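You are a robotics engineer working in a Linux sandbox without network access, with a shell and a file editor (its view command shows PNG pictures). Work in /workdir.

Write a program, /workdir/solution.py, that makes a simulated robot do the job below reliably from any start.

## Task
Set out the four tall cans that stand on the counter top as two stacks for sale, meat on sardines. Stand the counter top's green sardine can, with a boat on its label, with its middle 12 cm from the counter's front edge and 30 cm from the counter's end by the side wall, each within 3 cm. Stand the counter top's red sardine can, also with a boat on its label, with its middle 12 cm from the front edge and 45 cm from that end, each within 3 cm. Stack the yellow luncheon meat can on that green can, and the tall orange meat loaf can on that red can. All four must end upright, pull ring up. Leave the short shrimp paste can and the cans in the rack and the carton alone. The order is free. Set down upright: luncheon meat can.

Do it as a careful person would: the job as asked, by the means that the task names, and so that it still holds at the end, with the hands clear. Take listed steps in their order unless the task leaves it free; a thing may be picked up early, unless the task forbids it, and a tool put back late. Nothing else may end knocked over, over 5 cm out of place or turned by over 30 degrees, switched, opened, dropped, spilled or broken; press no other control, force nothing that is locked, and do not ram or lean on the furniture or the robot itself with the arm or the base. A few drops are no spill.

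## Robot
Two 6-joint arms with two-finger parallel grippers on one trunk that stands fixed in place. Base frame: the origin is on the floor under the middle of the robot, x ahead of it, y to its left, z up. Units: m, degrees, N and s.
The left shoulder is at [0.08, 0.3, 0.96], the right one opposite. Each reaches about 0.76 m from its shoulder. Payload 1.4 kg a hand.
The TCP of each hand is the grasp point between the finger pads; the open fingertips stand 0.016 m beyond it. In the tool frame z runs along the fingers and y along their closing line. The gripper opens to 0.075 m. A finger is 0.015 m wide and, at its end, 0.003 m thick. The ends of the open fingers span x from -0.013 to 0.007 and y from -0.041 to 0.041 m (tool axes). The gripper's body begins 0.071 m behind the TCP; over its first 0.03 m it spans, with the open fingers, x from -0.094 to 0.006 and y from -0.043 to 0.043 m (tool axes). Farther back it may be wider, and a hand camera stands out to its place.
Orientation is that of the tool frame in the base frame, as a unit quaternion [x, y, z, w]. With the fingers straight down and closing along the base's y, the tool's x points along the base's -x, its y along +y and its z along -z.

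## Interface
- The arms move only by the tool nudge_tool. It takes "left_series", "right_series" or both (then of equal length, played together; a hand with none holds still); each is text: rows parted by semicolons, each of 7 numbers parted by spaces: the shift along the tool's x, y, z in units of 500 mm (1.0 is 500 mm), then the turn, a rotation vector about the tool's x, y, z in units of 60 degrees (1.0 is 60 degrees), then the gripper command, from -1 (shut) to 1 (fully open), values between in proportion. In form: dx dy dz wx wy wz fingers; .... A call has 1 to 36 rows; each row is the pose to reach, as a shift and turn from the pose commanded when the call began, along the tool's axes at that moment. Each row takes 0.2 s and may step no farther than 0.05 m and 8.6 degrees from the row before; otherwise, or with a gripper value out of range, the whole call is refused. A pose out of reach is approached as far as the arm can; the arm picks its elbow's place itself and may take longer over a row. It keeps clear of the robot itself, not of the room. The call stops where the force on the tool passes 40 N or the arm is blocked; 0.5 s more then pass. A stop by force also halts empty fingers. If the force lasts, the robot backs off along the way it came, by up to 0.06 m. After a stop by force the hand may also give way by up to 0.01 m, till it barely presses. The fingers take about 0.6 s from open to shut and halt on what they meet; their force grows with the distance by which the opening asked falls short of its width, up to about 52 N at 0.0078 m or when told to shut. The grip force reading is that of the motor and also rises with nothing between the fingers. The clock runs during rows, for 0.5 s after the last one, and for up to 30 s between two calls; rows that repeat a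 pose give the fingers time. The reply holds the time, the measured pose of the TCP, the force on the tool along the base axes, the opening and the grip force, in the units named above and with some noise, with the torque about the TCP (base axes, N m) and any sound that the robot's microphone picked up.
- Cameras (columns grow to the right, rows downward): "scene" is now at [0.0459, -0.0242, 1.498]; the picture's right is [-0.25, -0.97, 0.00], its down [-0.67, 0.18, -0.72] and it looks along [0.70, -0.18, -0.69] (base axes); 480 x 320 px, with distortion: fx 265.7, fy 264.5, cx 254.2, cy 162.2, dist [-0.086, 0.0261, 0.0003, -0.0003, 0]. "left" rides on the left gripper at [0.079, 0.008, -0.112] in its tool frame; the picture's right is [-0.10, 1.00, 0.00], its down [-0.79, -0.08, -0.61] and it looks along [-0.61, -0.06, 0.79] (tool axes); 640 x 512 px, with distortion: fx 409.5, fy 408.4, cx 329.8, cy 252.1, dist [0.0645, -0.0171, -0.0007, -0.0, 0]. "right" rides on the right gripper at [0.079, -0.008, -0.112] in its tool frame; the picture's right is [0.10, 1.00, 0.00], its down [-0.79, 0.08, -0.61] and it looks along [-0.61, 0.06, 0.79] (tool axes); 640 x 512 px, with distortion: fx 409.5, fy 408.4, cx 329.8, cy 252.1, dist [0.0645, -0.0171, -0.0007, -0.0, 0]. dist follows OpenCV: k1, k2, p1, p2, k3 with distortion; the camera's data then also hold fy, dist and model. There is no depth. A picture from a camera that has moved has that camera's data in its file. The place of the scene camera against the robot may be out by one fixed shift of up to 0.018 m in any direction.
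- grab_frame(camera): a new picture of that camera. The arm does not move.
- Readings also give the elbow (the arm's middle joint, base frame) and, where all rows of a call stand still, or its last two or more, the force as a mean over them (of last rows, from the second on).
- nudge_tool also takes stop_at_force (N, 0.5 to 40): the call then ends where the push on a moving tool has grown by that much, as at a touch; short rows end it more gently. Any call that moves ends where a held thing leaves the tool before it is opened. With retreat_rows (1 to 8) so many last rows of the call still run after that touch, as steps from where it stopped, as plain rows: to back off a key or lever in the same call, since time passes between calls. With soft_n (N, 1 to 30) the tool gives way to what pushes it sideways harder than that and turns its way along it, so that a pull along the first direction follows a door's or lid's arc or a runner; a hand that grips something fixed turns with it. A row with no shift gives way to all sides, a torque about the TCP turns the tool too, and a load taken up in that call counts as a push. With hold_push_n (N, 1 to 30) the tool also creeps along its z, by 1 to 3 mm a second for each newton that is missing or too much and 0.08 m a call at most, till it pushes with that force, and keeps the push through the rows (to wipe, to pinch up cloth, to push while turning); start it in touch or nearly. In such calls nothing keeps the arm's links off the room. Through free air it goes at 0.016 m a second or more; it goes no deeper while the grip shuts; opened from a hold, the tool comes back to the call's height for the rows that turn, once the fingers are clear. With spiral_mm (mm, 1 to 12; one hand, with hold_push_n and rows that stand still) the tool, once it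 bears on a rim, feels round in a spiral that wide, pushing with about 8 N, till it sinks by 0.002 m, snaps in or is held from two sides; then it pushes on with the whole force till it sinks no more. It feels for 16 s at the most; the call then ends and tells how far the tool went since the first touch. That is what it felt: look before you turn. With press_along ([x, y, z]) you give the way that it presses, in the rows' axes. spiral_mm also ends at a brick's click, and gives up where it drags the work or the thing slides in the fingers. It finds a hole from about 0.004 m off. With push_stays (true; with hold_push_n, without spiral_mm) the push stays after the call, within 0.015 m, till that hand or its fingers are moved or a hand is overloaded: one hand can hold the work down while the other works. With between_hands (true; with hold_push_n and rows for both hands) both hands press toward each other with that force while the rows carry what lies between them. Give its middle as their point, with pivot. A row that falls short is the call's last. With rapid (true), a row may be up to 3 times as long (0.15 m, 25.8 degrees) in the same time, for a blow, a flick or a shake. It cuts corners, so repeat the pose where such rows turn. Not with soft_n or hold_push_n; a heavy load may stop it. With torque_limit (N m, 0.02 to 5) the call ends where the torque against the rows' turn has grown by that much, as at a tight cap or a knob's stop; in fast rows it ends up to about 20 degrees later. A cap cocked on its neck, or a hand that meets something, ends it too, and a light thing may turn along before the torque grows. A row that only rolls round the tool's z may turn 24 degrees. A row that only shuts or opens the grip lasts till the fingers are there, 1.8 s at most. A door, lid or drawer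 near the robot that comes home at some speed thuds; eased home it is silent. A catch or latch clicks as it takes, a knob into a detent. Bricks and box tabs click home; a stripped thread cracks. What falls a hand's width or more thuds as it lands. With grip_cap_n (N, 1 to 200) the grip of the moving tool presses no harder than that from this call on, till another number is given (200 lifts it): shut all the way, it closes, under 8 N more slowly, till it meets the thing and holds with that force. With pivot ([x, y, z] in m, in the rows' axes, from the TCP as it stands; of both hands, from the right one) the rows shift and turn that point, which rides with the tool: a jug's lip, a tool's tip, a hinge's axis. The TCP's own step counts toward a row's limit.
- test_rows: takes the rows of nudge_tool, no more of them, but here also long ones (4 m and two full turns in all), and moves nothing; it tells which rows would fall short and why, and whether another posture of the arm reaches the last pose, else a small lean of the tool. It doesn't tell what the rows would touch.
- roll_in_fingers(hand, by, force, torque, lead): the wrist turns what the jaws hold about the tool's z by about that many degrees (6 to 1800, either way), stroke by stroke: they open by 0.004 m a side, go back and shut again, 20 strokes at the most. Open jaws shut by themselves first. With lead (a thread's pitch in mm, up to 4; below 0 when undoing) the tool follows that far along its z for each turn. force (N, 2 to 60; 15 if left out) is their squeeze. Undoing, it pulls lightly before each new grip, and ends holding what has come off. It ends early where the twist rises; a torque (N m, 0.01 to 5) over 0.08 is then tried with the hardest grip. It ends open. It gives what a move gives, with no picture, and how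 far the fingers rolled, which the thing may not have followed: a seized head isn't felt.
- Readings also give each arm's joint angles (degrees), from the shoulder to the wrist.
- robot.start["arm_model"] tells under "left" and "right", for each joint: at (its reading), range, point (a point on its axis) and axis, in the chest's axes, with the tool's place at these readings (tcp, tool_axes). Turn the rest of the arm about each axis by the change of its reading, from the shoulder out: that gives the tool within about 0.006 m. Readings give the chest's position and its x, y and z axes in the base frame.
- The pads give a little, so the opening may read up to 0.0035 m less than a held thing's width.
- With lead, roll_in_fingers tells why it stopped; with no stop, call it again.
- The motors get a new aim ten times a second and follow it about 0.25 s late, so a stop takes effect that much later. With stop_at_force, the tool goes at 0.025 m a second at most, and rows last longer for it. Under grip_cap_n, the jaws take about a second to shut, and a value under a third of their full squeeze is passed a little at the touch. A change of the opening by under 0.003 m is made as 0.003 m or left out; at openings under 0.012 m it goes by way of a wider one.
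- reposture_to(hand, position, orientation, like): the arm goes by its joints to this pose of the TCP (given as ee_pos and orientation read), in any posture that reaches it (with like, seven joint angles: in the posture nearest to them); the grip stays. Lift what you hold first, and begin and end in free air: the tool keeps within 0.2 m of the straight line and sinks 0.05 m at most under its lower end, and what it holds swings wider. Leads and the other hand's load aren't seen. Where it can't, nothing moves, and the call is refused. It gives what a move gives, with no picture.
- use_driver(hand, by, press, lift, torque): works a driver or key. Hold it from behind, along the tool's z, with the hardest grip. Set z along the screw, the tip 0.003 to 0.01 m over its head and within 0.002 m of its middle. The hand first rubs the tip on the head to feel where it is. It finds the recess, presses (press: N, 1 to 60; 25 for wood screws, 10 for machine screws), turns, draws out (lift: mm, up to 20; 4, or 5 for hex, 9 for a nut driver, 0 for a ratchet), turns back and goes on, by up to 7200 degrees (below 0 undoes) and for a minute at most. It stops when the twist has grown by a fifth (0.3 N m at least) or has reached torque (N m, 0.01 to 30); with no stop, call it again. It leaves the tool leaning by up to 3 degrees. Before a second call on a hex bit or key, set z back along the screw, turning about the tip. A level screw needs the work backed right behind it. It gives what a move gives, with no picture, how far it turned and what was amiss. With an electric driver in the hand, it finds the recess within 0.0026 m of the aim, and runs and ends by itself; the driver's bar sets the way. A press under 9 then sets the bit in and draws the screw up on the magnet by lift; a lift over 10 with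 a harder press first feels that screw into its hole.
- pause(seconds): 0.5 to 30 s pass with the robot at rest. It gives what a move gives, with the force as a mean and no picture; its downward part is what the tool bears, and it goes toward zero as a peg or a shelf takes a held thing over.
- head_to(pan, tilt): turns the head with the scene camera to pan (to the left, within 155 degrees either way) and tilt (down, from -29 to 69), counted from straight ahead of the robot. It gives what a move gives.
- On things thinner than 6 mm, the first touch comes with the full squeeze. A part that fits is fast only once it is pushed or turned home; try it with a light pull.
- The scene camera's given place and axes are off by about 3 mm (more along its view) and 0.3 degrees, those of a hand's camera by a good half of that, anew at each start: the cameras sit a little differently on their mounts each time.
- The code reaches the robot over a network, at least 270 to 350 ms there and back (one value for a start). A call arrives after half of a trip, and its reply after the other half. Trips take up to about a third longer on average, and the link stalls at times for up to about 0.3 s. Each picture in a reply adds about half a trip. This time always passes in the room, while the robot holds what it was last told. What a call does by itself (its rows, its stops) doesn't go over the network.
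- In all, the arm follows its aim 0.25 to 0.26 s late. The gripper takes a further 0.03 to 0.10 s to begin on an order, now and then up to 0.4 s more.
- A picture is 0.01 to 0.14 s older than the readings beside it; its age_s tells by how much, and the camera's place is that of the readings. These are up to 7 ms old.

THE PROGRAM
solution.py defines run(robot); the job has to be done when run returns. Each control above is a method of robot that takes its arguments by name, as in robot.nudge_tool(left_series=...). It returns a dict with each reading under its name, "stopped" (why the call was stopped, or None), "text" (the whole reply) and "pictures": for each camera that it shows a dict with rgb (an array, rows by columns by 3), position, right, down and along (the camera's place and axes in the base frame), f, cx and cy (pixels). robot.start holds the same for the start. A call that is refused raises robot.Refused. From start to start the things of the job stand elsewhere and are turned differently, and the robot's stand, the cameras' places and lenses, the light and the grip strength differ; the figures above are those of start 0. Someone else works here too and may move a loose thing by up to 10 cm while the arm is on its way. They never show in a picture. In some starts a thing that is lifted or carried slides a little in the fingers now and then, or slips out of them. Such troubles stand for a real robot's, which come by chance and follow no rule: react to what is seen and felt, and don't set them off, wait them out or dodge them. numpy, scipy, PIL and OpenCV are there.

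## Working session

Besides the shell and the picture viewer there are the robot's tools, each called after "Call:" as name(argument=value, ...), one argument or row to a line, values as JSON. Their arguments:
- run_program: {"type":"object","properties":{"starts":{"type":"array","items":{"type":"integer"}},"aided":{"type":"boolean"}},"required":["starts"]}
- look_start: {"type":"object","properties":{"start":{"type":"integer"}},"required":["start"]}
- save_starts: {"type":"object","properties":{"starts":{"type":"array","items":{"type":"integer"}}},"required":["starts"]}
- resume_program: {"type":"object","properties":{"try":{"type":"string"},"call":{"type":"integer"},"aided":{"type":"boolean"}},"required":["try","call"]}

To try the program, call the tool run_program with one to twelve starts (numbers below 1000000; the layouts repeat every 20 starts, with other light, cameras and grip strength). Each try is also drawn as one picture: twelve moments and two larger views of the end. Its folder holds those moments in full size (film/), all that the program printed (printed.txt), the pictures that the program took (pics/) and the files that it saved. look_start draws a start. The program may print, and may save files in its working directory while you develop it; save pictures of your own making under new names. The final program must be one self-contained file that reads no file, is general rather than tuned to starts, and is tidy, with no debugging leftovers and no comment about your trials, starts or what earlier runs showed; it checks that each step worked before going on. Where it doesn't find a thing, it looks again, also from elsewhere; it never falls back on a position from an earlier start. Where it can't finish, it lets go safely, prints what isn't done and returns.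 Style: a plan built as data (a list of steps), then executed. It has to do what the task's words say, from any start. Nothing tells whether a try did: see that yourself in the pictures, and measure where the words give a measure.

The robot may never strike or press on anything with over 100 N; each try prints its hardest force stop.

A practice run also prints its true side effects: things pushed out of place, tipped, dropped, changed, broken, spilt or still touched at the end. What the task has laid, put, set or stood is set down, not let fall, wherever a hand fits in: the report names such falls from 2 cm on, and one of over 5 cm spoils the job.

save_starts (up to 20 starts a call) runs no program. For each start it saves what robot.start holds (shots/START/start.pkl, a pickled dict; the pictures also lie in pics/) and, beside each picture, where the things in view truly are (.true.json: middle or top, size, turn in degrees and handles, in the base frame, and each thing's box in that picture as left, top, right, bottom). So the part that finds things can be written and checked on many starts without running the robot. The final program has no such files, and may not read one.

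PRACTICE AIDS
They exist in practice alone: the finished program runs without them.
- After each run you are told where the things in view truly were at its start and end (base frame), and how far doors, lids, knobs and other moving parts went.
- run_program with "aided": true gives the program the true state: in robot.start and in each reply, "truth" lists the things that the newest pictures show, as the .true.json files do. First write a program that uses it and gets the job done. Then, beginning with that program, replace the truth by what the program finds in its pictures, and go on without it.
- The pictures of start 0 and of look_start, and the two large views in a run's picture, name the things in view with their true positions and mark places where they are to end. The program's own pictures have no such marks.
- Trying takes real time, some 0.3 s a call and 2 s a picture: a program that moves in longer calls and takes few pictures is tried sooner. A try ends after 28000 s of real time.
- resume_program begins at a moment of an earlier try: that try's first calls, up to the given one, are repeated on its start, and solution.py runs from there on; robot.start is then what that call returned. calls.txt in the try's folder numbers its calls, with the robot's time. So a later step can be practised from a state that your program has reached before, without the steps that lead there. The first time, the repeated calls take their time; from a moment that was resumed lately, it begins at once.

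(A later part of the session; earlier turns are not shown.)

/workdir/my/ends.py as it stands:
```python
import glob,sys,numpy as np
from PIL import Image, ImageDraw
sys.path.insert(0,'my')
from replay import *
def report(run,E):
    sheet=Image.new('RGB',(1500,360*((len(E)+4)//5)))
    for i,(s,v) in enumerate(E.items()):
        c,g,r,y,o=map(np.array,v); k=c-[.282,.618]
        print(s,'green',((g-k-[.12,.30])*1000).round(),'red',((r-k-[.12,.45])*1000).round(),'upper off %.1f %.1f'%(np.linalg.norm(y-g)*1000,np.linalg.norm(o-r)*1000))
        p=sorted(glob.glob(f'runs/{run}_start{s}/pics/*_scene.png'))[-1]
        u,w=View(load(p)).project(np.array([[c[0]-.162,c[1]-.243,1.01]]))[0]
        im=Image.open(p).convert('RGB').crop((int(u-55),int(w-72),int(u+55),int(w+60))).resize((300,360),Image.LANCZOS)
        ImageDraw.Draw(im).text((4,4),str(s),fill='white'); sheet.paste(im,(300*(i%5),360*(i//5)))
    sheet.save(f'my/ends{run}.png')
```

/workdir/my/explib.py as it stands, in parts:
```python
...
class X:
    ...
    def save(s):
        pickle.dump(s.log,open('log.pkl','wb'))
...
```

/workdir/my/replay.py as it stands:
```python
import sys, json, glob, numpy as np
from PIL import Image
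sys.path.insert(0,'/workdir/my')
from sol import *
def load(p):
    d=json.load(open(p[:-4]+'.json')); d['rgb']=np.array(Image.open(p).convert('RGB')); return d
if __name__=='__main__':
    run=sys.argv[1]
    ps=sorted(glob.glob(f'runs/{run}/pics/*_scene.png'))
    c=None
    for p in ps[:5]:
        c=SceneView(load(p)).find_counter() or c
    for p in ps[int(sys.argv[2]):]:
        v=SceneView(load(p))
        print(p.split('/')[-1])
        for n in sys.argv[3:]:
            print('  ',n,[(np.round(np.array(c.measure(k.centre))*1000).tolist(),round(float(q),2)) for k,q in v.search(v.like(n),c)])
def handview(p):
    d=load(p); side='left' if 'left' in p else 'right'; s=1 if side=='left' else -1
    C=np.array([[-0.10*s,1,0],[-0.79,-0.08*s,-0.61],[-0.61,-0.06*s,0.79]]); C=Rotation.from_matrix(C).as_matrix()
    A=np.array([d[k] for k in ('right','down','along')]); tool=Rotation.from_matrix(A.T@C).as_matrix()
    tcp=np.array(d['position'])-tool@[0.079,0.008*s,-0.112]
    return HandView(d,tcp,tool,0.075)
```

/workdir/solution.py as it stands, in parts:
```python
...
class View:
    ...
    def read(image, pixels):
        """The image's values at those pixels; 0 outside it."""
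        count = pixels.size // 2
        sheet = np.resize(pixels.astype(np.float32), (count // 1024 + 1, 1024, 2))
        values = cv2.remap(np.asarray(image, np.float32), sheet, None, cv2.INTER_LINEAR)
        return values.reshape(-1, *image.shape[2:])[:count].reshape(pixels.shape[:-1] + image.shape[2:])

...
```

Call:
run_program(
  starts=[130,131,132,133,134,135,136,137,138,139],
  aided=false,
)

```text
start 130: the program ran to its end; ended at 365 s after 178 calls; force stops 0; side effects: none; picture: runs/030_start130/film.png
truly, at the start (base frame, m): boat-label sardine can middle [0.545, -0.118, 0.964], turned -110.0 degrees; counter top top [0.62, 0.3, 0.92], turned -90.0 degrees; boat-label sardine can middle [0.522, 0.203, 0.964], turned 60.0 degrees; luncheon meat can middle [0.571, -0.015, 0.964], turned 39.0 degrees; meat loaf can middle [0.58, 0.12, 0.964], turned -90.0 degrees; card drawer middle [0.498, 0.582, 0.848], slid to 0.0 (shut 0.0, open 0.28); price card middle [0.68, -0.2, 0.92], turned -82.0 degrees; sardine carton front flap middle [0.643, 0.55, 0.983], turned to 248.0 degrees (shut 0.0, open 252.0); cloth drawer middle [0.498, 0.009, 0.848], slid to 0.0 (shut 0.0, open 0.28)
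truly, at the end (base frame, m): boat-label sardine can middle [0.464, -0.012, 0.964], turned -112.0 degrees; counter top top [0.62, 0.3, 0.92], turned -90.0 degrees; boat-label sardine can middle [0.463, 0.121, 0.964], turned 57.0 degrees; luncheon meat can middle [0.466, -0.01, 1.051], turned -4.0 degrees; meat loaf can middle [0.464, 0.121, 1.051], turned -54.0 degrees; card drawer middle [0.498, 0.582, 0.848], slid to 0.0 (shut 0.0, open 0.28); sardine carton front flap middle [0.643, 0.55, 0.983], turned to 248.0 degrees (shut 0.0, open 252.0)
truly, parts that move: card drawer slides from 0 (shut) to 280 (open) mm: 0 at the start, 0 to 0 on the way, 0 at the end; sardine carton front flap turns from 0 (shut) to 252 (open) degrees: 248 at the start, 248 to 248 on the way, 248 at the end; cloth drawer slides from 0 (shut) to 280 (open) mm: 0 at the start, 0 to 0 on the way, 0 at the end; sardine carton right flap turns from 0 (shut) to 194 (open) degrees: 186 at the start, 186 to 186 on the way, 186 at the end
Could not move the luncheon meat can: the luncheon meat can has slid too far down in the fingers.
Both stacks stand.

start 131: the program ran to its end; ended at 296 s after 139 calls; force stops 0; side effects: none; picture: runs/030_start131/film.png
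truly, at the start (base frame, m): boat-label sardine can middle [0.529, -0.16, 0.964], turned 77.0 degrees; counter top top [0.62, 0.25, 0.92], turned -90.0 degrees; boat-label sardine can middle [0.526, 0.181, 0.964], turned -74.0 degrees; luncheon meat can middle [0.565, -0.065, 0.964], turned 53.0 degrees; meat loaf can middle [0.584, 0.082, 0.964], turned -67.0 degrees; card drawer middle [0.498, 0.532, 0.848], slid to 0.0 (shut 0.0, open 0.28); sardine carton front flap middle [0.643, 0.5, 0.983], turned to 248.0 degrees (shut 0.0, open 252.0); cloth drawer middle [0.498, -0.041, 0.848], slid to 0.0 (shut 0.0, open 0.28)
truly, at the end (base frame, m): boat-label sardine can middle [0.46, -0.064, 0.964], turned 69.0 degrees; counter top top [0.62, 0.25, 0.92], turned -90.0 degrees; boat-label sardine can middle [0.461, 0.075, 0.964], turned -78.0 degrees; luncheon meat can middle [0.461, -0.065, 1.051], turned 54.0 degrees; meat loaf can middle [0.462, 0.074, 1.051], turned -37.0 degrees; card drawer middle [0.498, 0.532, 0.848], slid to 0.0 (shut 0.0, open 0.28); sardine carton front flap middle [0.643, 0.5, 0.983], turned to 248.0 degrees (shut 0.0, open 252.0); price card middle [0.68, -0.25, 0.92], turned -82.0 degrees; cloth drawer middle [0.498, -0.041, 0.848], slid to 0.0 (shut 0.0, open 0.28)
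truly, parts that move: card drawer slides from 0 (shut) to 280 (open) mm: 0 at the start, 0 to 0 on the way, 0 at the end; sardine carton front flap turns from 0 (shut) to 252 (open) degrees: 248 at the start, 248 to 248 on the way, 248 at the end; cloth drawer slides from 0 (shut) to 280 (open) mm: 0 at the start, 0 to 0 on the way, 0 at the end; sardine carton right flap turns from 0 (shut) to 194 (open) degrees: 186 at the start, 186 to 186 on the way, 186 at the end
Could not move the luncheon meat can: the left hand's camera does not see the luncheon meat can.
Both stacks stand.

start 132: the program ran to its end; ended at 303 s after 148 calls; force stops 0; side effects: none; picture: runs/030_start132/film.png
truly, at the start (base frame, m): boat-label sardine can middle [0.547, -0.066, 0.964], turned 79.0 degrees; counter top top [0.62, 0.35, 0.92], turned -90.0 degrees; boat-label sardine can middle [0.525, 0.25, 0.964], turned 124.0 degrees; luncheon meat can middle [0.577, 0.035, 0.964], turned -152.0 degrees; meat loaf can middle [0.58, 0.17, 0.964], turned -90.0 degrees; card drawer middle [0.498, 0.632, 0.848], slid to 0.0 (shut 0.0, open 0.28); price card middle [0.68, -0.15, 0.92], turned -82.0 degrees; sardine carton front flap middle [0.643, 0.6, 0.983], turned to 248.0 degrees (shut 0.0, open 252.0)
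truly, at the end (base frame, m): boat-label sardine can middle [0.46, 0.042, 0.964], turned 65.0 degrees; counter top top [0.62, 0.35, 0.92], turned -90.0 degrees; boat-label sardine can middle [0.466, 0.181, 0.964], turned 124.0 degrees; luncheon meat can middle [0.461, 0.042, 1.051], turned -152.0 degrees; meat loaf can middle [0.466, 0.181, 1.051], turned -83.0 degrees; cloth drawer middle [0.498, 0.059, 0.848], slid to 0.0 (shut 0.0, open 0.28); sardine carton front flap middle [0.643, 0.6, 0.983], turned to 248.0 degrees (shut 0.0, open 252.0); card drawer middle [0.498, 0.632, 0.848], slid to 0.0 (shut 0.0, open 0.28)
truly, parts that move: card drawer slides from 0 (shut) to 280 (open) mm: 0 at the start, 0 to 0 on the way, 0 at the end; sardine carton front flap turns from 0 (shut) to 252 (open) degrees: 248 at the start, 248 to 248 on the way, 248 at the end; cloth drawer slides from 0 (shut) to 280 (open) mm: 0 at the start, 0 to 0 on the way, 0 at the end; sardine carton right flap turns from 0 (shut) to 194 (open) degrees: 186 at the start, 186 to 186 on the way, 186 at the end
Could not move the luncheon meat can: the right hand's camera does not see the luncheon meat can.
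Both stacks stand.

start 133: the program ran to its end; ended at 354 s after 172 calls; force stops 0; side effects: none; picture: runs/030_start133/film.png
truly, at the start (base frame, m): boat-label sardine can middle [0.539, -0.181, 0.964], turned 142.0 degrees; counter top top [0.62, 0.2, 0.92], turned -90.0 degrees; boat-label sardine can middle [0.533, 0.129, 0.964], turned 2.0 degrees; luncheon meat can middle [0.575, -0.09, 0.964], turned 53.0 degrees; meat loaf can middle [0.571, 0.023, 0.964], turned -140.0 degrees; card drawer middle [0.498, 0.482, 0.848], slid to 0.0 (shut 0.0, open 0.28); sardine carton front flap middle [0.643, 0.45, 0.983], turned to 248.0 degrees (shut 0.0, open 252.0)
truly, at the end (base frame, m): boat-label sardine can middle [0.463, -0.112, 0.964], turned 143.0 degrees; counter top top [0.62, 0.2, 0.92], turned -90.0 degrees; boat-label sardine can middle [0.463, 0.028, 0.964], turned 2.0 degrees; luncheon meat can middle [0.464, -0.113, 1.051], turned 47.0 degrees; meat loaf can middle [0.463, 0.03, 1.051], turned -125.0 degrees; card drawer middle [0.498, 0.482, 0.848], slid to 0.0 (shut 0.0, open 0.28); sardine carton front flap middle [0.643, 0.45, 0.983], turned to 248.0 degrees (shut 0.0, open 252.0); cloth drawer middle [0.498, -0.091, 0.848], slid to 0.0 (shut 0.0, open 0.28); price card middle [0.68, -0.3, 0.92], turned -82.0 degrees
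truly, parts that move: card drawer slides from 0 (shut) to 280 (open) mm: 0 at the start, 0 to 0 on the way, 0 at the end; sardine carton front flap turns from 0 (shut) to 252 (open) degrees: 248 at the start, 248 to 248 on the way, 248 at the end; cloth drawer slides from 0 (shut) to 280 (open) mm: 0 at the start, 0 to 0 on the way, 0 at the end; sardine carton right flap turns from 0 (shut) to 194 (open) degrees: 186 at the start, 186 to 186 on the way, 186 at the end
Both stacks stand.

start 134: the program ran to its end; ended at 379 s after 191 calls; force stops 0; side effects: none; picture: runs/030_start134/film.png
truly, at the start (base frame, m): boat-label sardine can middle [0.529, -0.162, 0.964], turned -19.0 degrees; counter top top [0.62, 0.25, 0.92], turned -90.0 degrees; boat-label sardine can middle [0.551, 0.162, 0.964], turned 147.0 degrees; luncheon meat can middle [0.578, -0.063, 0.964], turned -103.0 degrees; meat loaf can middle [0.561, 0.068, 0.964], turned -47.0 degrees; card drawer middle [0.498, 0.532, 0.848], slid to 0.0 (shut 0.0, open 0.28); sardine carton front flap middle [0.643, 0.5, 0.983], turned to 248.0 degrees (shut 0.0, open 252.0); cloth drawer middle [0.498, -0.041, 0.848], slid to 0.0 (shut 0.0, open 0.28); sardine carton right flap middle [0.755, 0.329, 1.017], turned to 186.0 degrees (shut 0.0, open 194.0)
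truly, at the end (base frame, m): boat-label sardine can middle [0.462, -0.059, 0.964], turned -18.0 degrees; counter top top [0.62, 0.25, 0.92], turned -90.0 degrees; boat-label sardine can middle [0.469, 0.086, 0.964], turned 147.0 degrees; luncheon meat can middle [0.462, -0.059, 1.051], turned -140.0 degrees; meat loaf can middle [0.471, 0.088, 1.051], turned -64.0 degrees; card drawer middle [0.498, 0.532, 0.848], slid to 0.0 (shut 0.0, open 0.28); sardine carton front flap middle [0.643, 0.5, 0.983], turned to 248.0 degrees (shut 0.0, open 252.0); price card middle [0.68, -0.25, 0.92], turned -82.0 degrees
truly, parts that move: card drawer slides from 0 (shut) to 280 (open) mm: 0 at the start, 0 to 0 on the way, 0 at the end; sardine carton front flap turns from 0 (shut) to 252 (open) degrees: 248 at the start, 248 to 248 on the way, 248 at the end; cloth drawer slides from 0 (shut) to 280 (open) mm: 0 at the start, 0 to 0 on the way, 0 at the end; sardine carton right flap turns from 0 (shut) to 194 (open) degrees: 186 at the start, 186 to 186 on the way, 186 at the end
Could not move the meat loaf can: the left hand stopped: stopped in row 9 (left hand): the held thing left the tool; the commanded pose is now the measured one.
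Both stacks stand.

start 135: the program ran to its end; ended at 324 s after 158 calls; force stops 0; side effects: none; picture: runs/030_start135/film.png
truly, at the start (base frame, m): boat-label sardine can middle [0.545, -0.135, 0.964], turned -126.0 degrees; counter top top [0.62, 0.25, 0.92], turned -90.0 degrees; boat-label sardine can middle [0.576, 0.173, 0.964], turned -15.0 degrees; luncheon meat can middle [0.6, -0.048, 0.964], turned -143.0 degrees; meat loaf can middle [0.599, 0.07, 0.964], turned 44.0 degrees; card drawer middle [0.498, 0.532, 0.848], slid to 0.0 (shut 0.0, open 0.28); sardine carton front flap middle [0.643, 0.5, 0.983], turned to 248.0 degrees (shut 0.0, open 252.0); cloth drawer middle [0.498, -0.041, 0.848], slid to 0.0 (shut 0.0, open 0.28)
truly, at the end (base frame, m): boat-label sardine can middle [0.466, -0.052, 0.964], turned -146.0 degrees; counter top top [0.62, 0.25, 0.92], turned -90.0 degrees; boat-label sardine can middle [0.465, 0.082, 0.964], turned -63.0 degrees; luncheon meat can middle [0.468, -0.055, 1.051], turned -173.0 degrees; meat loaf can middle [0.466, 0.083, 1.051], turned 74.0 degrees; card drawer middle [0.498, 0.532, 0.848], slid to 0.0 (shut 0.0, open 0.28); sardine carton front flap middle [0.643, 0.5, 0.983], turned to 248.0 degrees (shut 0.0, open 252.0); price card middle [0.68, -0.25, 0.92], turned -82.0 degrees
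truly, parts that move: card drawer slides from 0 (shut) to 280 (open) mm: 0 at the start, 0 to 0 on the way, 0 at the end; sardine carton front flap turns from 0 (shut) to 252 (open) degrees: 248 at the start, 248 to 248 on the way, 248 at the end; cloth drawer slides from 0 (shut) to 280 (open) mm: 0 at the start, 0 to 0 on the way, 0 at the end; sardine carton right flap turns from 0 (shut) to 194 (open) degrees: 186 at the start, 186 to 186 on the way, 186 at the end
Could not move the red sardine can: the left hand's camera does not see the red sardine can.
Both stacks stand.

start 136: the program ran to its end; ended at 550 s after 275 calls; force stops 0; side effects: none; picture: runs/030_start136/film.png
truly, at the start (base frame, m): boat-label sardine can middle [0.588, -0.181, 0.964], turned -120.0 degrees; counter top top [0.67, 0.2, 0.92], turned -90.0 degrees; boat-label sardine can middle [0.603, 0.111, 0.964], turned 82.0 degrees; luncheon meat can middle [0.63, -0.1, 0.964], turned -90.0 degrees; meat loaf can middle [0.614, 0.021, 0.964], turned 26.0 degrees; card drawer middle [0.548, 0.482, 0.848], slid to 0.0 (shut 0.0, open 0.28); cloth drawer middle [0.548, -0.091, 0.848], slid to 0.0 (shut 0.0, open 0.28); price card middle [0.73, -0.3, 0.92], turned -82.0 degrees; sardine carton front flap middle [0.693, 0.45, 0.983], turned to 248.0 degrees (shut 0.0, open 252.0); end cupboard right door middle [0.388, -0.23, 0.455], turned to 0.0 degrees (shut 0.0, open 100.0); inner cupboard right door middle [0.388, 0.343, 0.455], turned to 0.0 degrees (shut 0.0, open 100.0)
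truly, at the end (base frame, m): boat-label sardine can middle [0.511, -0.112, 0.964], turned -122.0 degrees; counter top top [0.67, 0.2, 0.92], turned -90.0 degrees; boat-label sardine can middle [0.512, 0.025, 0.964], turned 112.0 degrees; luncheon meat can middle [0.512, -0.112, 1.051], turned -149.0 degrees; meat loaf can middle [0.512, 0.024, 1.051], turned 26.0 degrees; card drawer middle [0.548, 0.482, 0.848], slid to 0.0 (shut 0.0, open 0.28); sardine carton front flap middle [0.693, 0.45, 0.983], turned to 248.0 degrees (shut 0.0, open 252.0)
truly, parts that move: card drawer slides from 0 (shut) to 280 (open) mm: 0 at the start, 0 to 0 on the way, 0 at the end; cloth drawer slides from 0 (shut) to 280 (open) mm: 0 at the start, 0 to 0 on the way, 0 at the end; sardine carton front flap turns from 0 (shut) to 252 (open) degrees: 248 at the start, 248 to 248 on the way, 248 at the end; end cupboard right door turns from 0 (shut) to 100 (open) degrees: 0 at the start, 0 to 0 on the way, 0 at the end; inner cupboard right door turns from 0 (shut) to 100 (open) degrees: 0 at the start, 0 to 0 on the way, 0 at the end; sardine carton right flap turns from 0 (shut) to 194 (open) degrees: 186 at the start, 186 to 186 on the way, 186 at the end
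Could not move the luncheon meat can: the green sardine can has moved.
Both stacks stand.

start 137: the program ran to its end; ended at 307 s after 148 calls; force stops 0; side effects: none; picture: runs/030_start137/film.png
truly, at the start (base frame, m): boat-label sardine can middle [0.542, -0.093, 0.964], turned 98.0 degrees; boat-label sardine can middle [0.533, 0.232, 0.964], turned 44.0 degrees; luncheon meat can middle [0.568, -0.014, 0.964], turned -107.0 degrees; meat loaf can middle [0.569, 0.13, 0.964], turned -4.0 degrees; card drawer middle [0.498, 0.582, 0.848], slid to 0.0 (shut 0.0, open 0.28); price card middle [0.68, -0.2, 0.92], turned -82.0 degrees; sardine carton front flap middle [0.643, 0.55, 0.983], turned to 248.0 degrees (shut 0.0, open 252.0); cloth drawer middle [0.498, 0.009, 0.848], slid to 0.0 (shut 0.0, open 0.28)
truly, at the end (base frame, m): boat-label sardine can middle [0.458, -0.013, 0.964], turned 76.0 degrees; counter top top [0.62, 0.3, 0.92], turned -90.0 degrees; boat-label sardine can middle [0.464, 0.115, 0.964], turned 66.0 degrees; luncheon meat can middle [0.459, -0.013, 1.051], turned -152.0 degrees; meat loaf can middle [0.466, 0.115, 1.051], turned 33.0 degrees; card drawer middle [0.498, 0.582, 0.848], slid to 0.0 (shut 0.0, open 0.28); sardine carton front flap middle [0.643, 0.55, 0.983], turned to 248.0 degrees (shut 0.0, open 252.0)
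truly, parts that move: card drawer slides from 0 (shut) to 280 (open) mm: 0 at the start, 0 to 0 on the way, 0 at the end; sardine carton front flap turns from 0 (shut) to 252 (open) degrees: 248 at the start, 248 to 248 on the way, 248 at the end; cloth drawer slides from 0 (shut) to 280 (open) mm: 0 at the start, 0 to 0 on the way, 0 at the end; sardine carton right flap turns from 0 (shut) to 194 (open) degrees: 186 at the start, 186 to 186 on the way, 186 at the end
Both stacks stand.

start 138: the program ran to its end; ended at 316 s after 158 calls; force stops 0; side effects: none; picture: runs/030_start138/film.png
truly, at the start (base frame, m): boat-label sardine can middle [0.538, -0.131, 0.964], turned -163.0 degrees; counter top top [0.62, 0.25, 0.92], turned -90.0 degrees; boat-label sardine can middle [0.53, 0.187, 0.964], turned -14.0 degrees; luncheon meat can middle [0.565, -0.032, 0.964], turned -73.0 degrees; meat loaf can middle [0.589, 0.079, 0.964], turned -43.0 degrees; card drawer middle [0.498, 0.532, 0.848], slid to 0.0 (shut 0.0, open 0.28); sardine carton front flap middle [0.643, 0.5, 0.983], turned to 248.0 degrees (shut 0.0, open 252.0); cloth drawer middle [0.498, -0.041, 0.848], slid to 0.0 (shut 0.0, open 0.28); sardine carton right flap middle [0.755, 0.329, 1.017], turned to 186.0 degrees (shut 0.0, open 194.0)
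truly, at the end (base frame, m): boat-label sardine can middle [0.457, -0.065, 0.964], turned -164.0 degrees; counter top top [0.62, 0.25, 0.92], turned -90.0 degrees; boat-label sardine can middle [0.465, 0.079, 0.964], turned -15.0 degrees; luncheon meat can middle [0.46, -0.065, 1.051], turned -76.0 degrees; meat loaf can middle [0.464, 0.077, 1.051], turned -9.0 degrees; card drawer middle [0.498, 0.532, 0.848], slid to 0.0 (shut 0.0, open 0.28); sardine carton front flap middle [0.643, 0.5, 0.983], turned to 248.0 degrees (shut 0.0, open 252.0); price card middle [0.68, -0.25, 0.92], turned -82.0 degrees
truly, parts that move: card drawer slides from 0 (shut) to 280 (open) mm: 0 at the start, 0 to 0 on the way, 0 at the end; sardine carton front flap turns from 0 (shut) to 252 (open) degrees: 248 at the start, 248 to 248 on the way, 248 at the end; cloth drawer slides from 0 (shut) to 280 (open) mm: 0 at the start, 0 to 0 on the way, 0 at the end; sardine carton right flap turns from 0 (shut) to 194 (open) degrees: 186 at the start, 186 to 186 on the way, 186 at the end
Could not move the luncheon meat can: the left hand's camera does not see the luncheon meat can.
Both stacks stand.

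start 139: the program ran to its end; ended at 293 s after 139 calls; force stops 0; side effects: none; picture: runs/030_start139/film.png
truly, at the start (base frame, m): boat-label sardine can middle [0.522, -0.149, 0.964], turned -177.0 degrees; counter top top [0.57, 0.25, 0.92], turned -90.0 degrees; boat-label sardine can middle [0.5, 0.17, 0.964], turned -42.0 degrees; luncheon meat can middle [0.543, -0.069, 0.964], turned -121.0 degrees; meat loaf can middle [0.549, 0.067, 0.964], turned 108.0 degrees; card drawer middle [0.448, 0.532, 0.848], slid to 0.0 (shut 0.0, open 0.28); sardine carton front flap middle [0.593, 0.5, 0.983], turned to 248.0 degrees (shut 0.0, open 252.0); fish-label sardine can middle [0.648, 0.587, 0.968], turned -92.0 degrees
truly, at the end (base frame, m): boat-label sardine can middle [0.411, -0.064, 0.964], turned 167.0 degrees; counter top top [0.57, 0.25, 0.92], turned -90.0 degrees; boat-label sardine can middle [0.413, 0.071, 0.964], turned -43.0 degrees; luncheon meat can middle [0.41, -0.062, 1.051], turned -142.0 degrees; meat loaf can middle [0.415, 0.072, 1.051], turned 130.0 degrees; card drawer middle [0.448, 0.532, 0.848], slid to 0.0 (shut 0.0, open 0.28); sardine carton front flap middle [0.593, 0.5, 0.983], turned to 248.0 degrees (shut 0.0, open 252.0); price card middle [0.63, -0.25, 0.92], turned -82.0 degrees; sardine carton right flap middle [0.705, 0.329, 1.017], turned to 186.0 degrees (shut 0.0, open 194.0); cloth drawer middle [0.448, -0.041, 0.848], slid to 0.0 (shut 0.0, open 0.28)
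truly, parts that move: card drawer slides from 0 (shut) to 280 (open) mm: 0 at the start, 0 to 0 on the way, 0 at the end; sardine carton front flap turns from 0 (shut) to 252 (open) degrees: 248 at the start, 248 to 248 on the way, 248 at the end; sardine carton right flap turns from 0 (shut) to 194 (open) degrees: 186 at the start, 186 to 186 on the way, 186 at the end; cloth drawer slides from 0 (shut) to 280 (open) mm: 0 at the start, 0 to 0 on the way, 0 at the end
Both stacks stand.
```

```bash
cd /workdir && cp solution.py old/solution_030.py && cat > /tmp/e30.py <<'EOF'
import sys; sys.path.insert(0,'my')
from ends import *
report('030',{
130:((.62,.3),(.464,-.012),(.463,.121),(.466,-.010),(.464,.121)),
131:((.62,.25),(.46,-.064),(.461,.075),(.461,-.065),(.462,.074)),
132:((.62,.35),(.46,.042),(.466,.181),(.461,.042),(.466,.181)),
133:((.62,.2),(.463,-.112),(.463,.028),(.464,-.113),(.463,.03)),
134:((.62,.25),(.462,-.059),(.469,.086),(.462,-.059),(.471,.088)),
135:((.62,.25),(.466,-.052),(.465,.082),(.468,-.055),(.466,.083)),
136:((.67,.2),(.511,-.112),(.512,.025),(.512,-.112),(.512,.024)),
137:((.62,.3),(.458,-.013),(.464,.115),(.459,-.013),(.466,.115)),
138:((.62,.25),(.457,-.065),(.465,.079),(.46,-.065),(.464,.077)),
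139:((.57,.25),(.411,-.064),(.413,.071),(.41,-.062),(.415,.072))})
EOF
OMP_NUM_THREADS=1 python /tmp/e30.py; cat my/hist.py | head -30; OMP_NUM_THREADS=1 timeout 500 python my/hist.py runs/030_start13[0-9]
```

```text
130 green [6. 6.] red [  5. -11.] upper off 2.8 1.0
131 green [2. 4.] red [ 3. -7.] upper off 1.4 1.4
132 green [ 2. 10.] red [ 8. -1.] upper off 1.0 0.0
133 green [5. 6.] red [ 5. -4.] upper off 1.4 2.0
134 green [4. 9.] red [11.  4.] upper off 0.0 2.8
135 green [ 8. 16.] red [7. 0.] upper off 3.6 1.4
136 green [3. 6.] red [ 4. -7.] upper off 1.0 1.0
137 green [0. 5.] red [  6. -17.] upper off 1.0 2.0
138 green [-1.  3.] red [ 7. -3.] upper off 3.0 2.2
139 green [3. 4.] red [  5. -11.] upper off 2.2 2.2
import sys,glob; sys.path.insert(0,'my')
from replay import *
for run in sys.argv[1:]:
    ps=sorted(glob.glob(f'{run}/pics/*_scene.png')); J=Job.__new__(Job); J.cans={}; J.rough=set(); J.counter=None
    for p in ps[:4]: J.counter=SceneView(load(p)).find_counter() or J.counter
    beige=SceneView(load(ps[2])).beige; out=run[5:]
    for i,p in enumerate(ps[2:]):
        J.scene=SceneView(load(p),beige); b=dict(J.cans); o=''
        for n in NAMES:
            if J.spot(n,0.03) and J.cans[n] is not b.get(n) and n in b:
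                c=J.cans[n]; o+=' %s(%d,%d%s)'%(n[0],*np.array(J.counter.measure(c.centre))*100,' LIES' if not c.upright else '' if c.centre[2]<1 else '^')
        if 'orange' in J.cans and i==0: J.find_short_can()
        if o: out+=' |'+p.split('/')[-1][:3]+o
    print(out,flush=True)
030_start130 |049 r(12,44) |090 g(12,30) |134 o(12,44^) |210 y(12,31^)
030_start131 |018 y(28,29) |057 g(12,30) |088 r(12,44) |128 y(12,30^) |167 o(12,44^)
030_start132 |051 r(12,44) |090 g(12,30) |100 y(26,23) |140 y(11,30^) |177 o(12,44^)
030_start133 |047 g(12,30) |088 o(10,21) |125 r(12,44) |165 o(12,44^) |203 y(12,30^)
030_start134 |048 o(12,30) |082 r(13,45) |149 o(13,45^) |183 g(12,30) |221 y(12,30^)
030_start135 |050 g(12,31) |061 r(25,61) |110 y(12,31^) |147 r(12,44) |186 o(12,44^)
030_start136 |054 o(12,30) |095 r(12,43) |179 o(12,44^) |207 g(12,30) |223 g(5,31) |277 g(12,30) |313 y(12,30^)
030_start137 |052 r(12,43) |093 g(12,30) |135 y(12,30^) |177 o(12,43^)
030_start138 |023 y(27,25) |065 g(12,30) |105 r(12,45) |148 y(12,30^) |187 o(12,44^)
030_start139 |048 r(12,44) |089 g(12,30) |129 o(12,44^) |168 y(12,30^)
```

View /workdir/my/ends030.png

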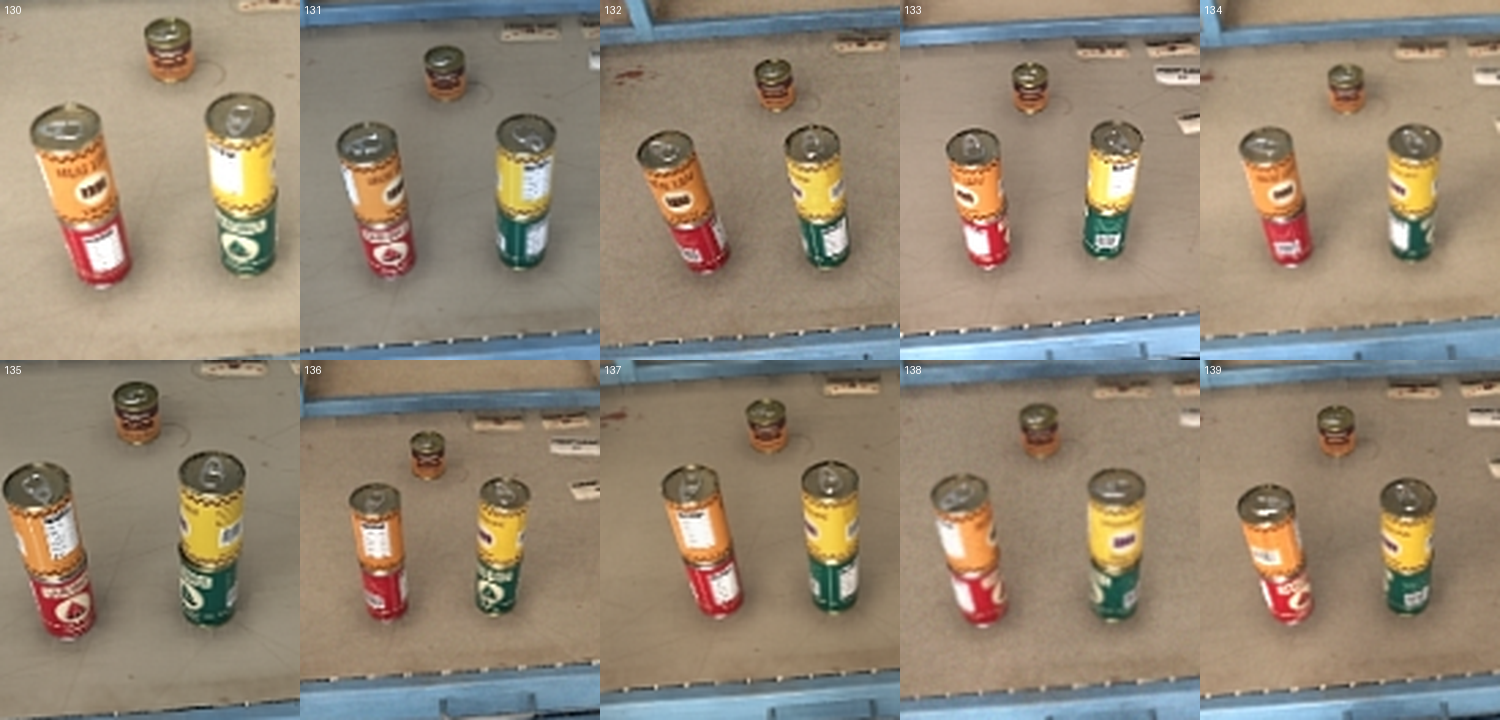

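```bash
cd /workdir && ls runs/030_start134/pics/*.png | sed 's/.*\///' | tr '\n' ' ' | cut -c300-1100; echo; ls runs/030_start130/pics/*.png | sed 's/.*\///' | tr '\n' ' ' | cut -c700-; python - <<'EOF'
import glob
from PIL import Image, ImageDraw
def pick(run,lo,hi): return [p for p in sorted(glob.glob(f'/workdir/runs/{run}/pics/*.png')) if lo<=int(p.split('/')[-1][:3])<=hi]
ps=pick('030_start134',96,122)[:12]+pick('030_start130',150,175)[:12]
sheet=Image.new('RGB',(6*300,4*240))
for i,p in enumerate(ps):
    im=Image.open(p).convert('RGB')
    if 'scene' not in p: im=im.rotate(180)
    im=im.resize((300,240)); ImageDraw.Draw(im).text((4,4),p.split('/')[3][-3:]+' '+p.split('/')[-1],fill='white'); sheet.paste(im,(300*(i%6),240*(i//6)))
sheet.save('/workdir/my/z.png')
EOF
```

```text
.png 056_left.png 059_left.png 061_left.png 064_left.png 066_left.png 067_scene.png 069_left.png 072_left.png 082_scene.png 085_left.png 086_left.png 088_left.png 089_left.png 092_left.png 094_left.png 096_left.png 099_left.png 100_scene.png 102_left.png 109_scene.png 112_right.png 113_right.png 115_right.png 116_right.png 118_right.png 121_right.png 123_right.png 125_right.png 126_scene.png 128_right.png 132_right.png 133_right.png 134_left.png 139_right.png 140_left.png 142_right.png 143_left.png 149_scene.png 151_right.png 152_right.png 154_right.png 155_right.png 158_right.png 160_right.png 162_right.png 164_right.png 165_scene.png 167_right.png 169_right.png 183_scene.png 185_right.png 186_right.png 188_right.png 189_right.png 191_right.png 194_right.png 197_right.png 199_right.png 200

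.png 143_right.png 145_right.png 149_right.png 151_right.png 152_scene.png 154_right.png 156_right.png 157_right.png 160_right.png 171_scene.png 173_right.png 174_right.png 176_right.png 178_right.png 180_right.png 182_right.png 184_right.png 186_right.png 187_scene.png 189_right.png 192_right.png 193_right.png 194_left.png 200_right.png 201_left.png 203_right.png 204_left.png 210_scene.png 
```

View /workdir/my/z.png

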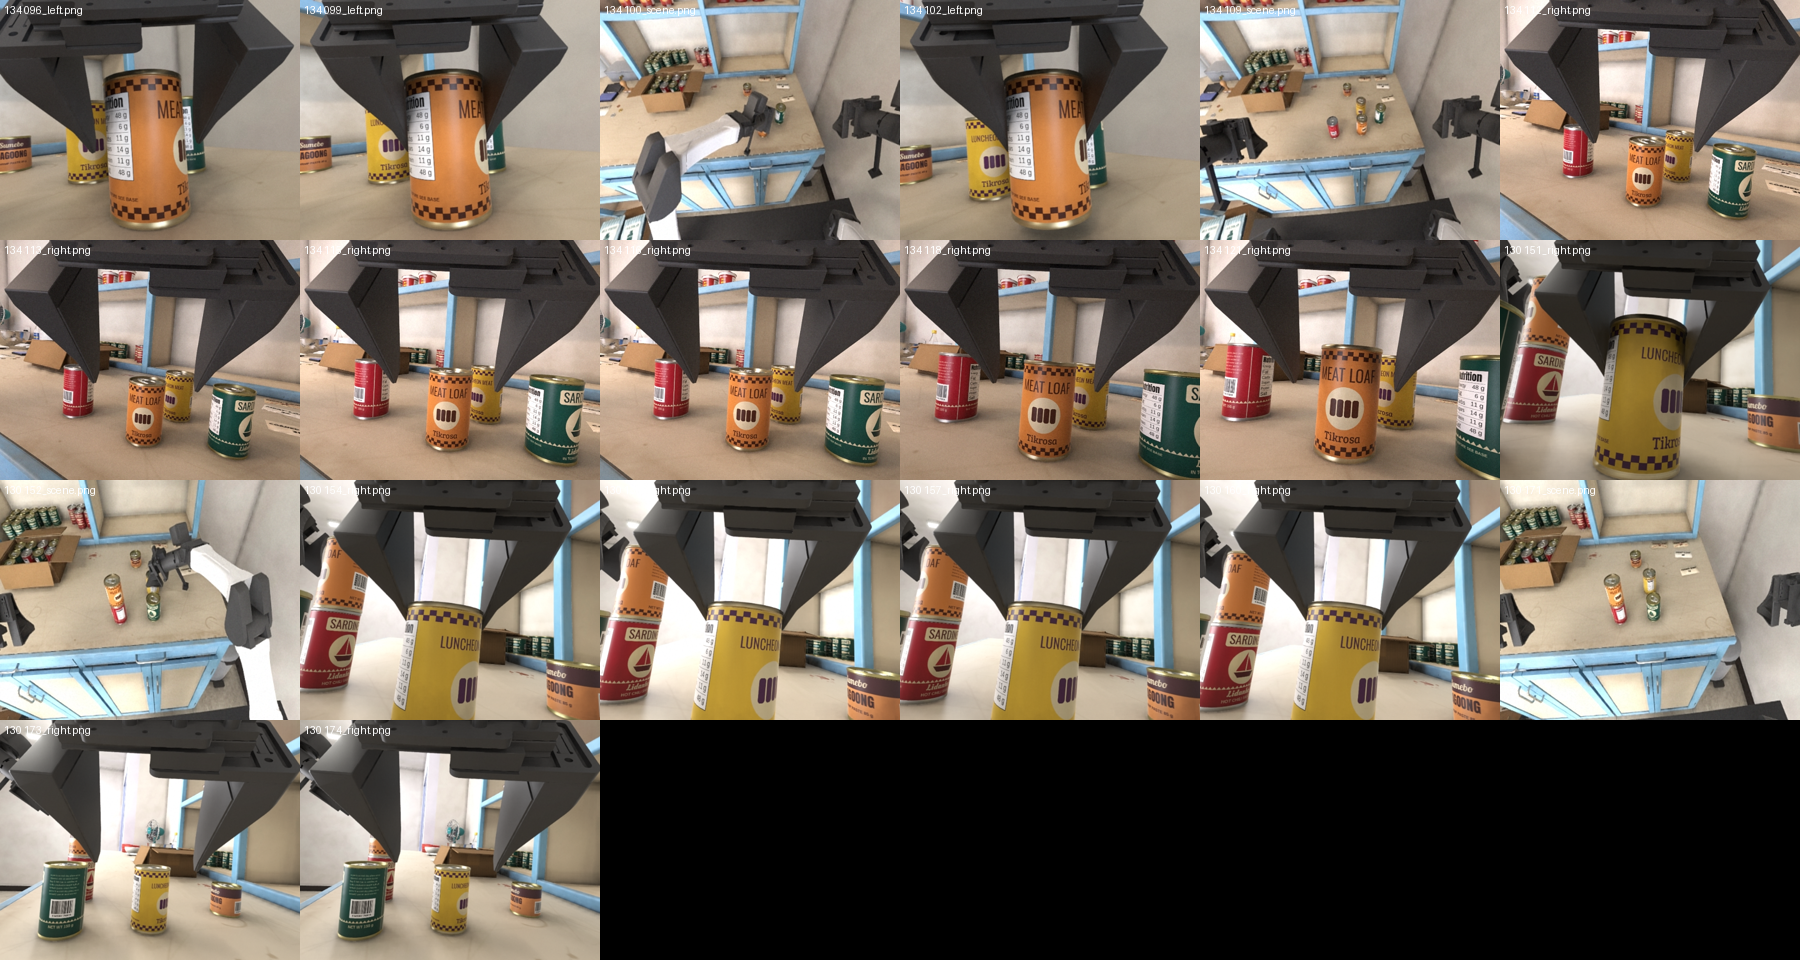

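```bash
cd /workdir && cmp solution.py runs/030_start139/solution.py && echo "same file as was run" && grep -nE "^(import|from) " solution.py && echo "-- file access / truth / debug:" && grep -nE "open\(|pickle|truth|\.load|\.save|imwrite|sleep|DEBUG|TODO" solution.py; echo "-- prints:"; grep -n "print(" solution.py; echo "-- comments on runs:"; grep -niE "(#|\"\"\").*(\btrial|earlier run|start [0-9]|practice)" solution.py; python - <<'EOF'
import ast,re
src=open('/workdir/solution.py').read(); t=ast.parse(src)
names={n.name for n in ast.walk(t) if isinstance(n,(ast.FunctionDef,ast.ClassDef))}|{x.id for n in t.body if isinstance(n,ast.Assign) for tg in n.targets for x in ast.walk(tg) if isinstance(x,ast.Name)}
print('unused:',[n for n in names if len(re.findall(r'\b'+n+r'\b',src))<2 and not n.startswith('__')], 'longest line',max(map(len,src.splitlines())))
EOF
```

```text
same file as was run
10:from dataclasses import dataclass
11:from functools import cache, cached_property
13:import cv2
14:import numpy as np
15:from scipy.spatial.distance import cdist
16:from scipy.spatial.transform import Rotation
-- file access / truth / debug:
-- prints:
1488:            print(f"Could not {purpose}: {trouble}.")
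1522:        print(f"Not done: {step}.")
1524:        print("Both stacks stand.")
-- comments on runs:
unused: [] longest line 120
```

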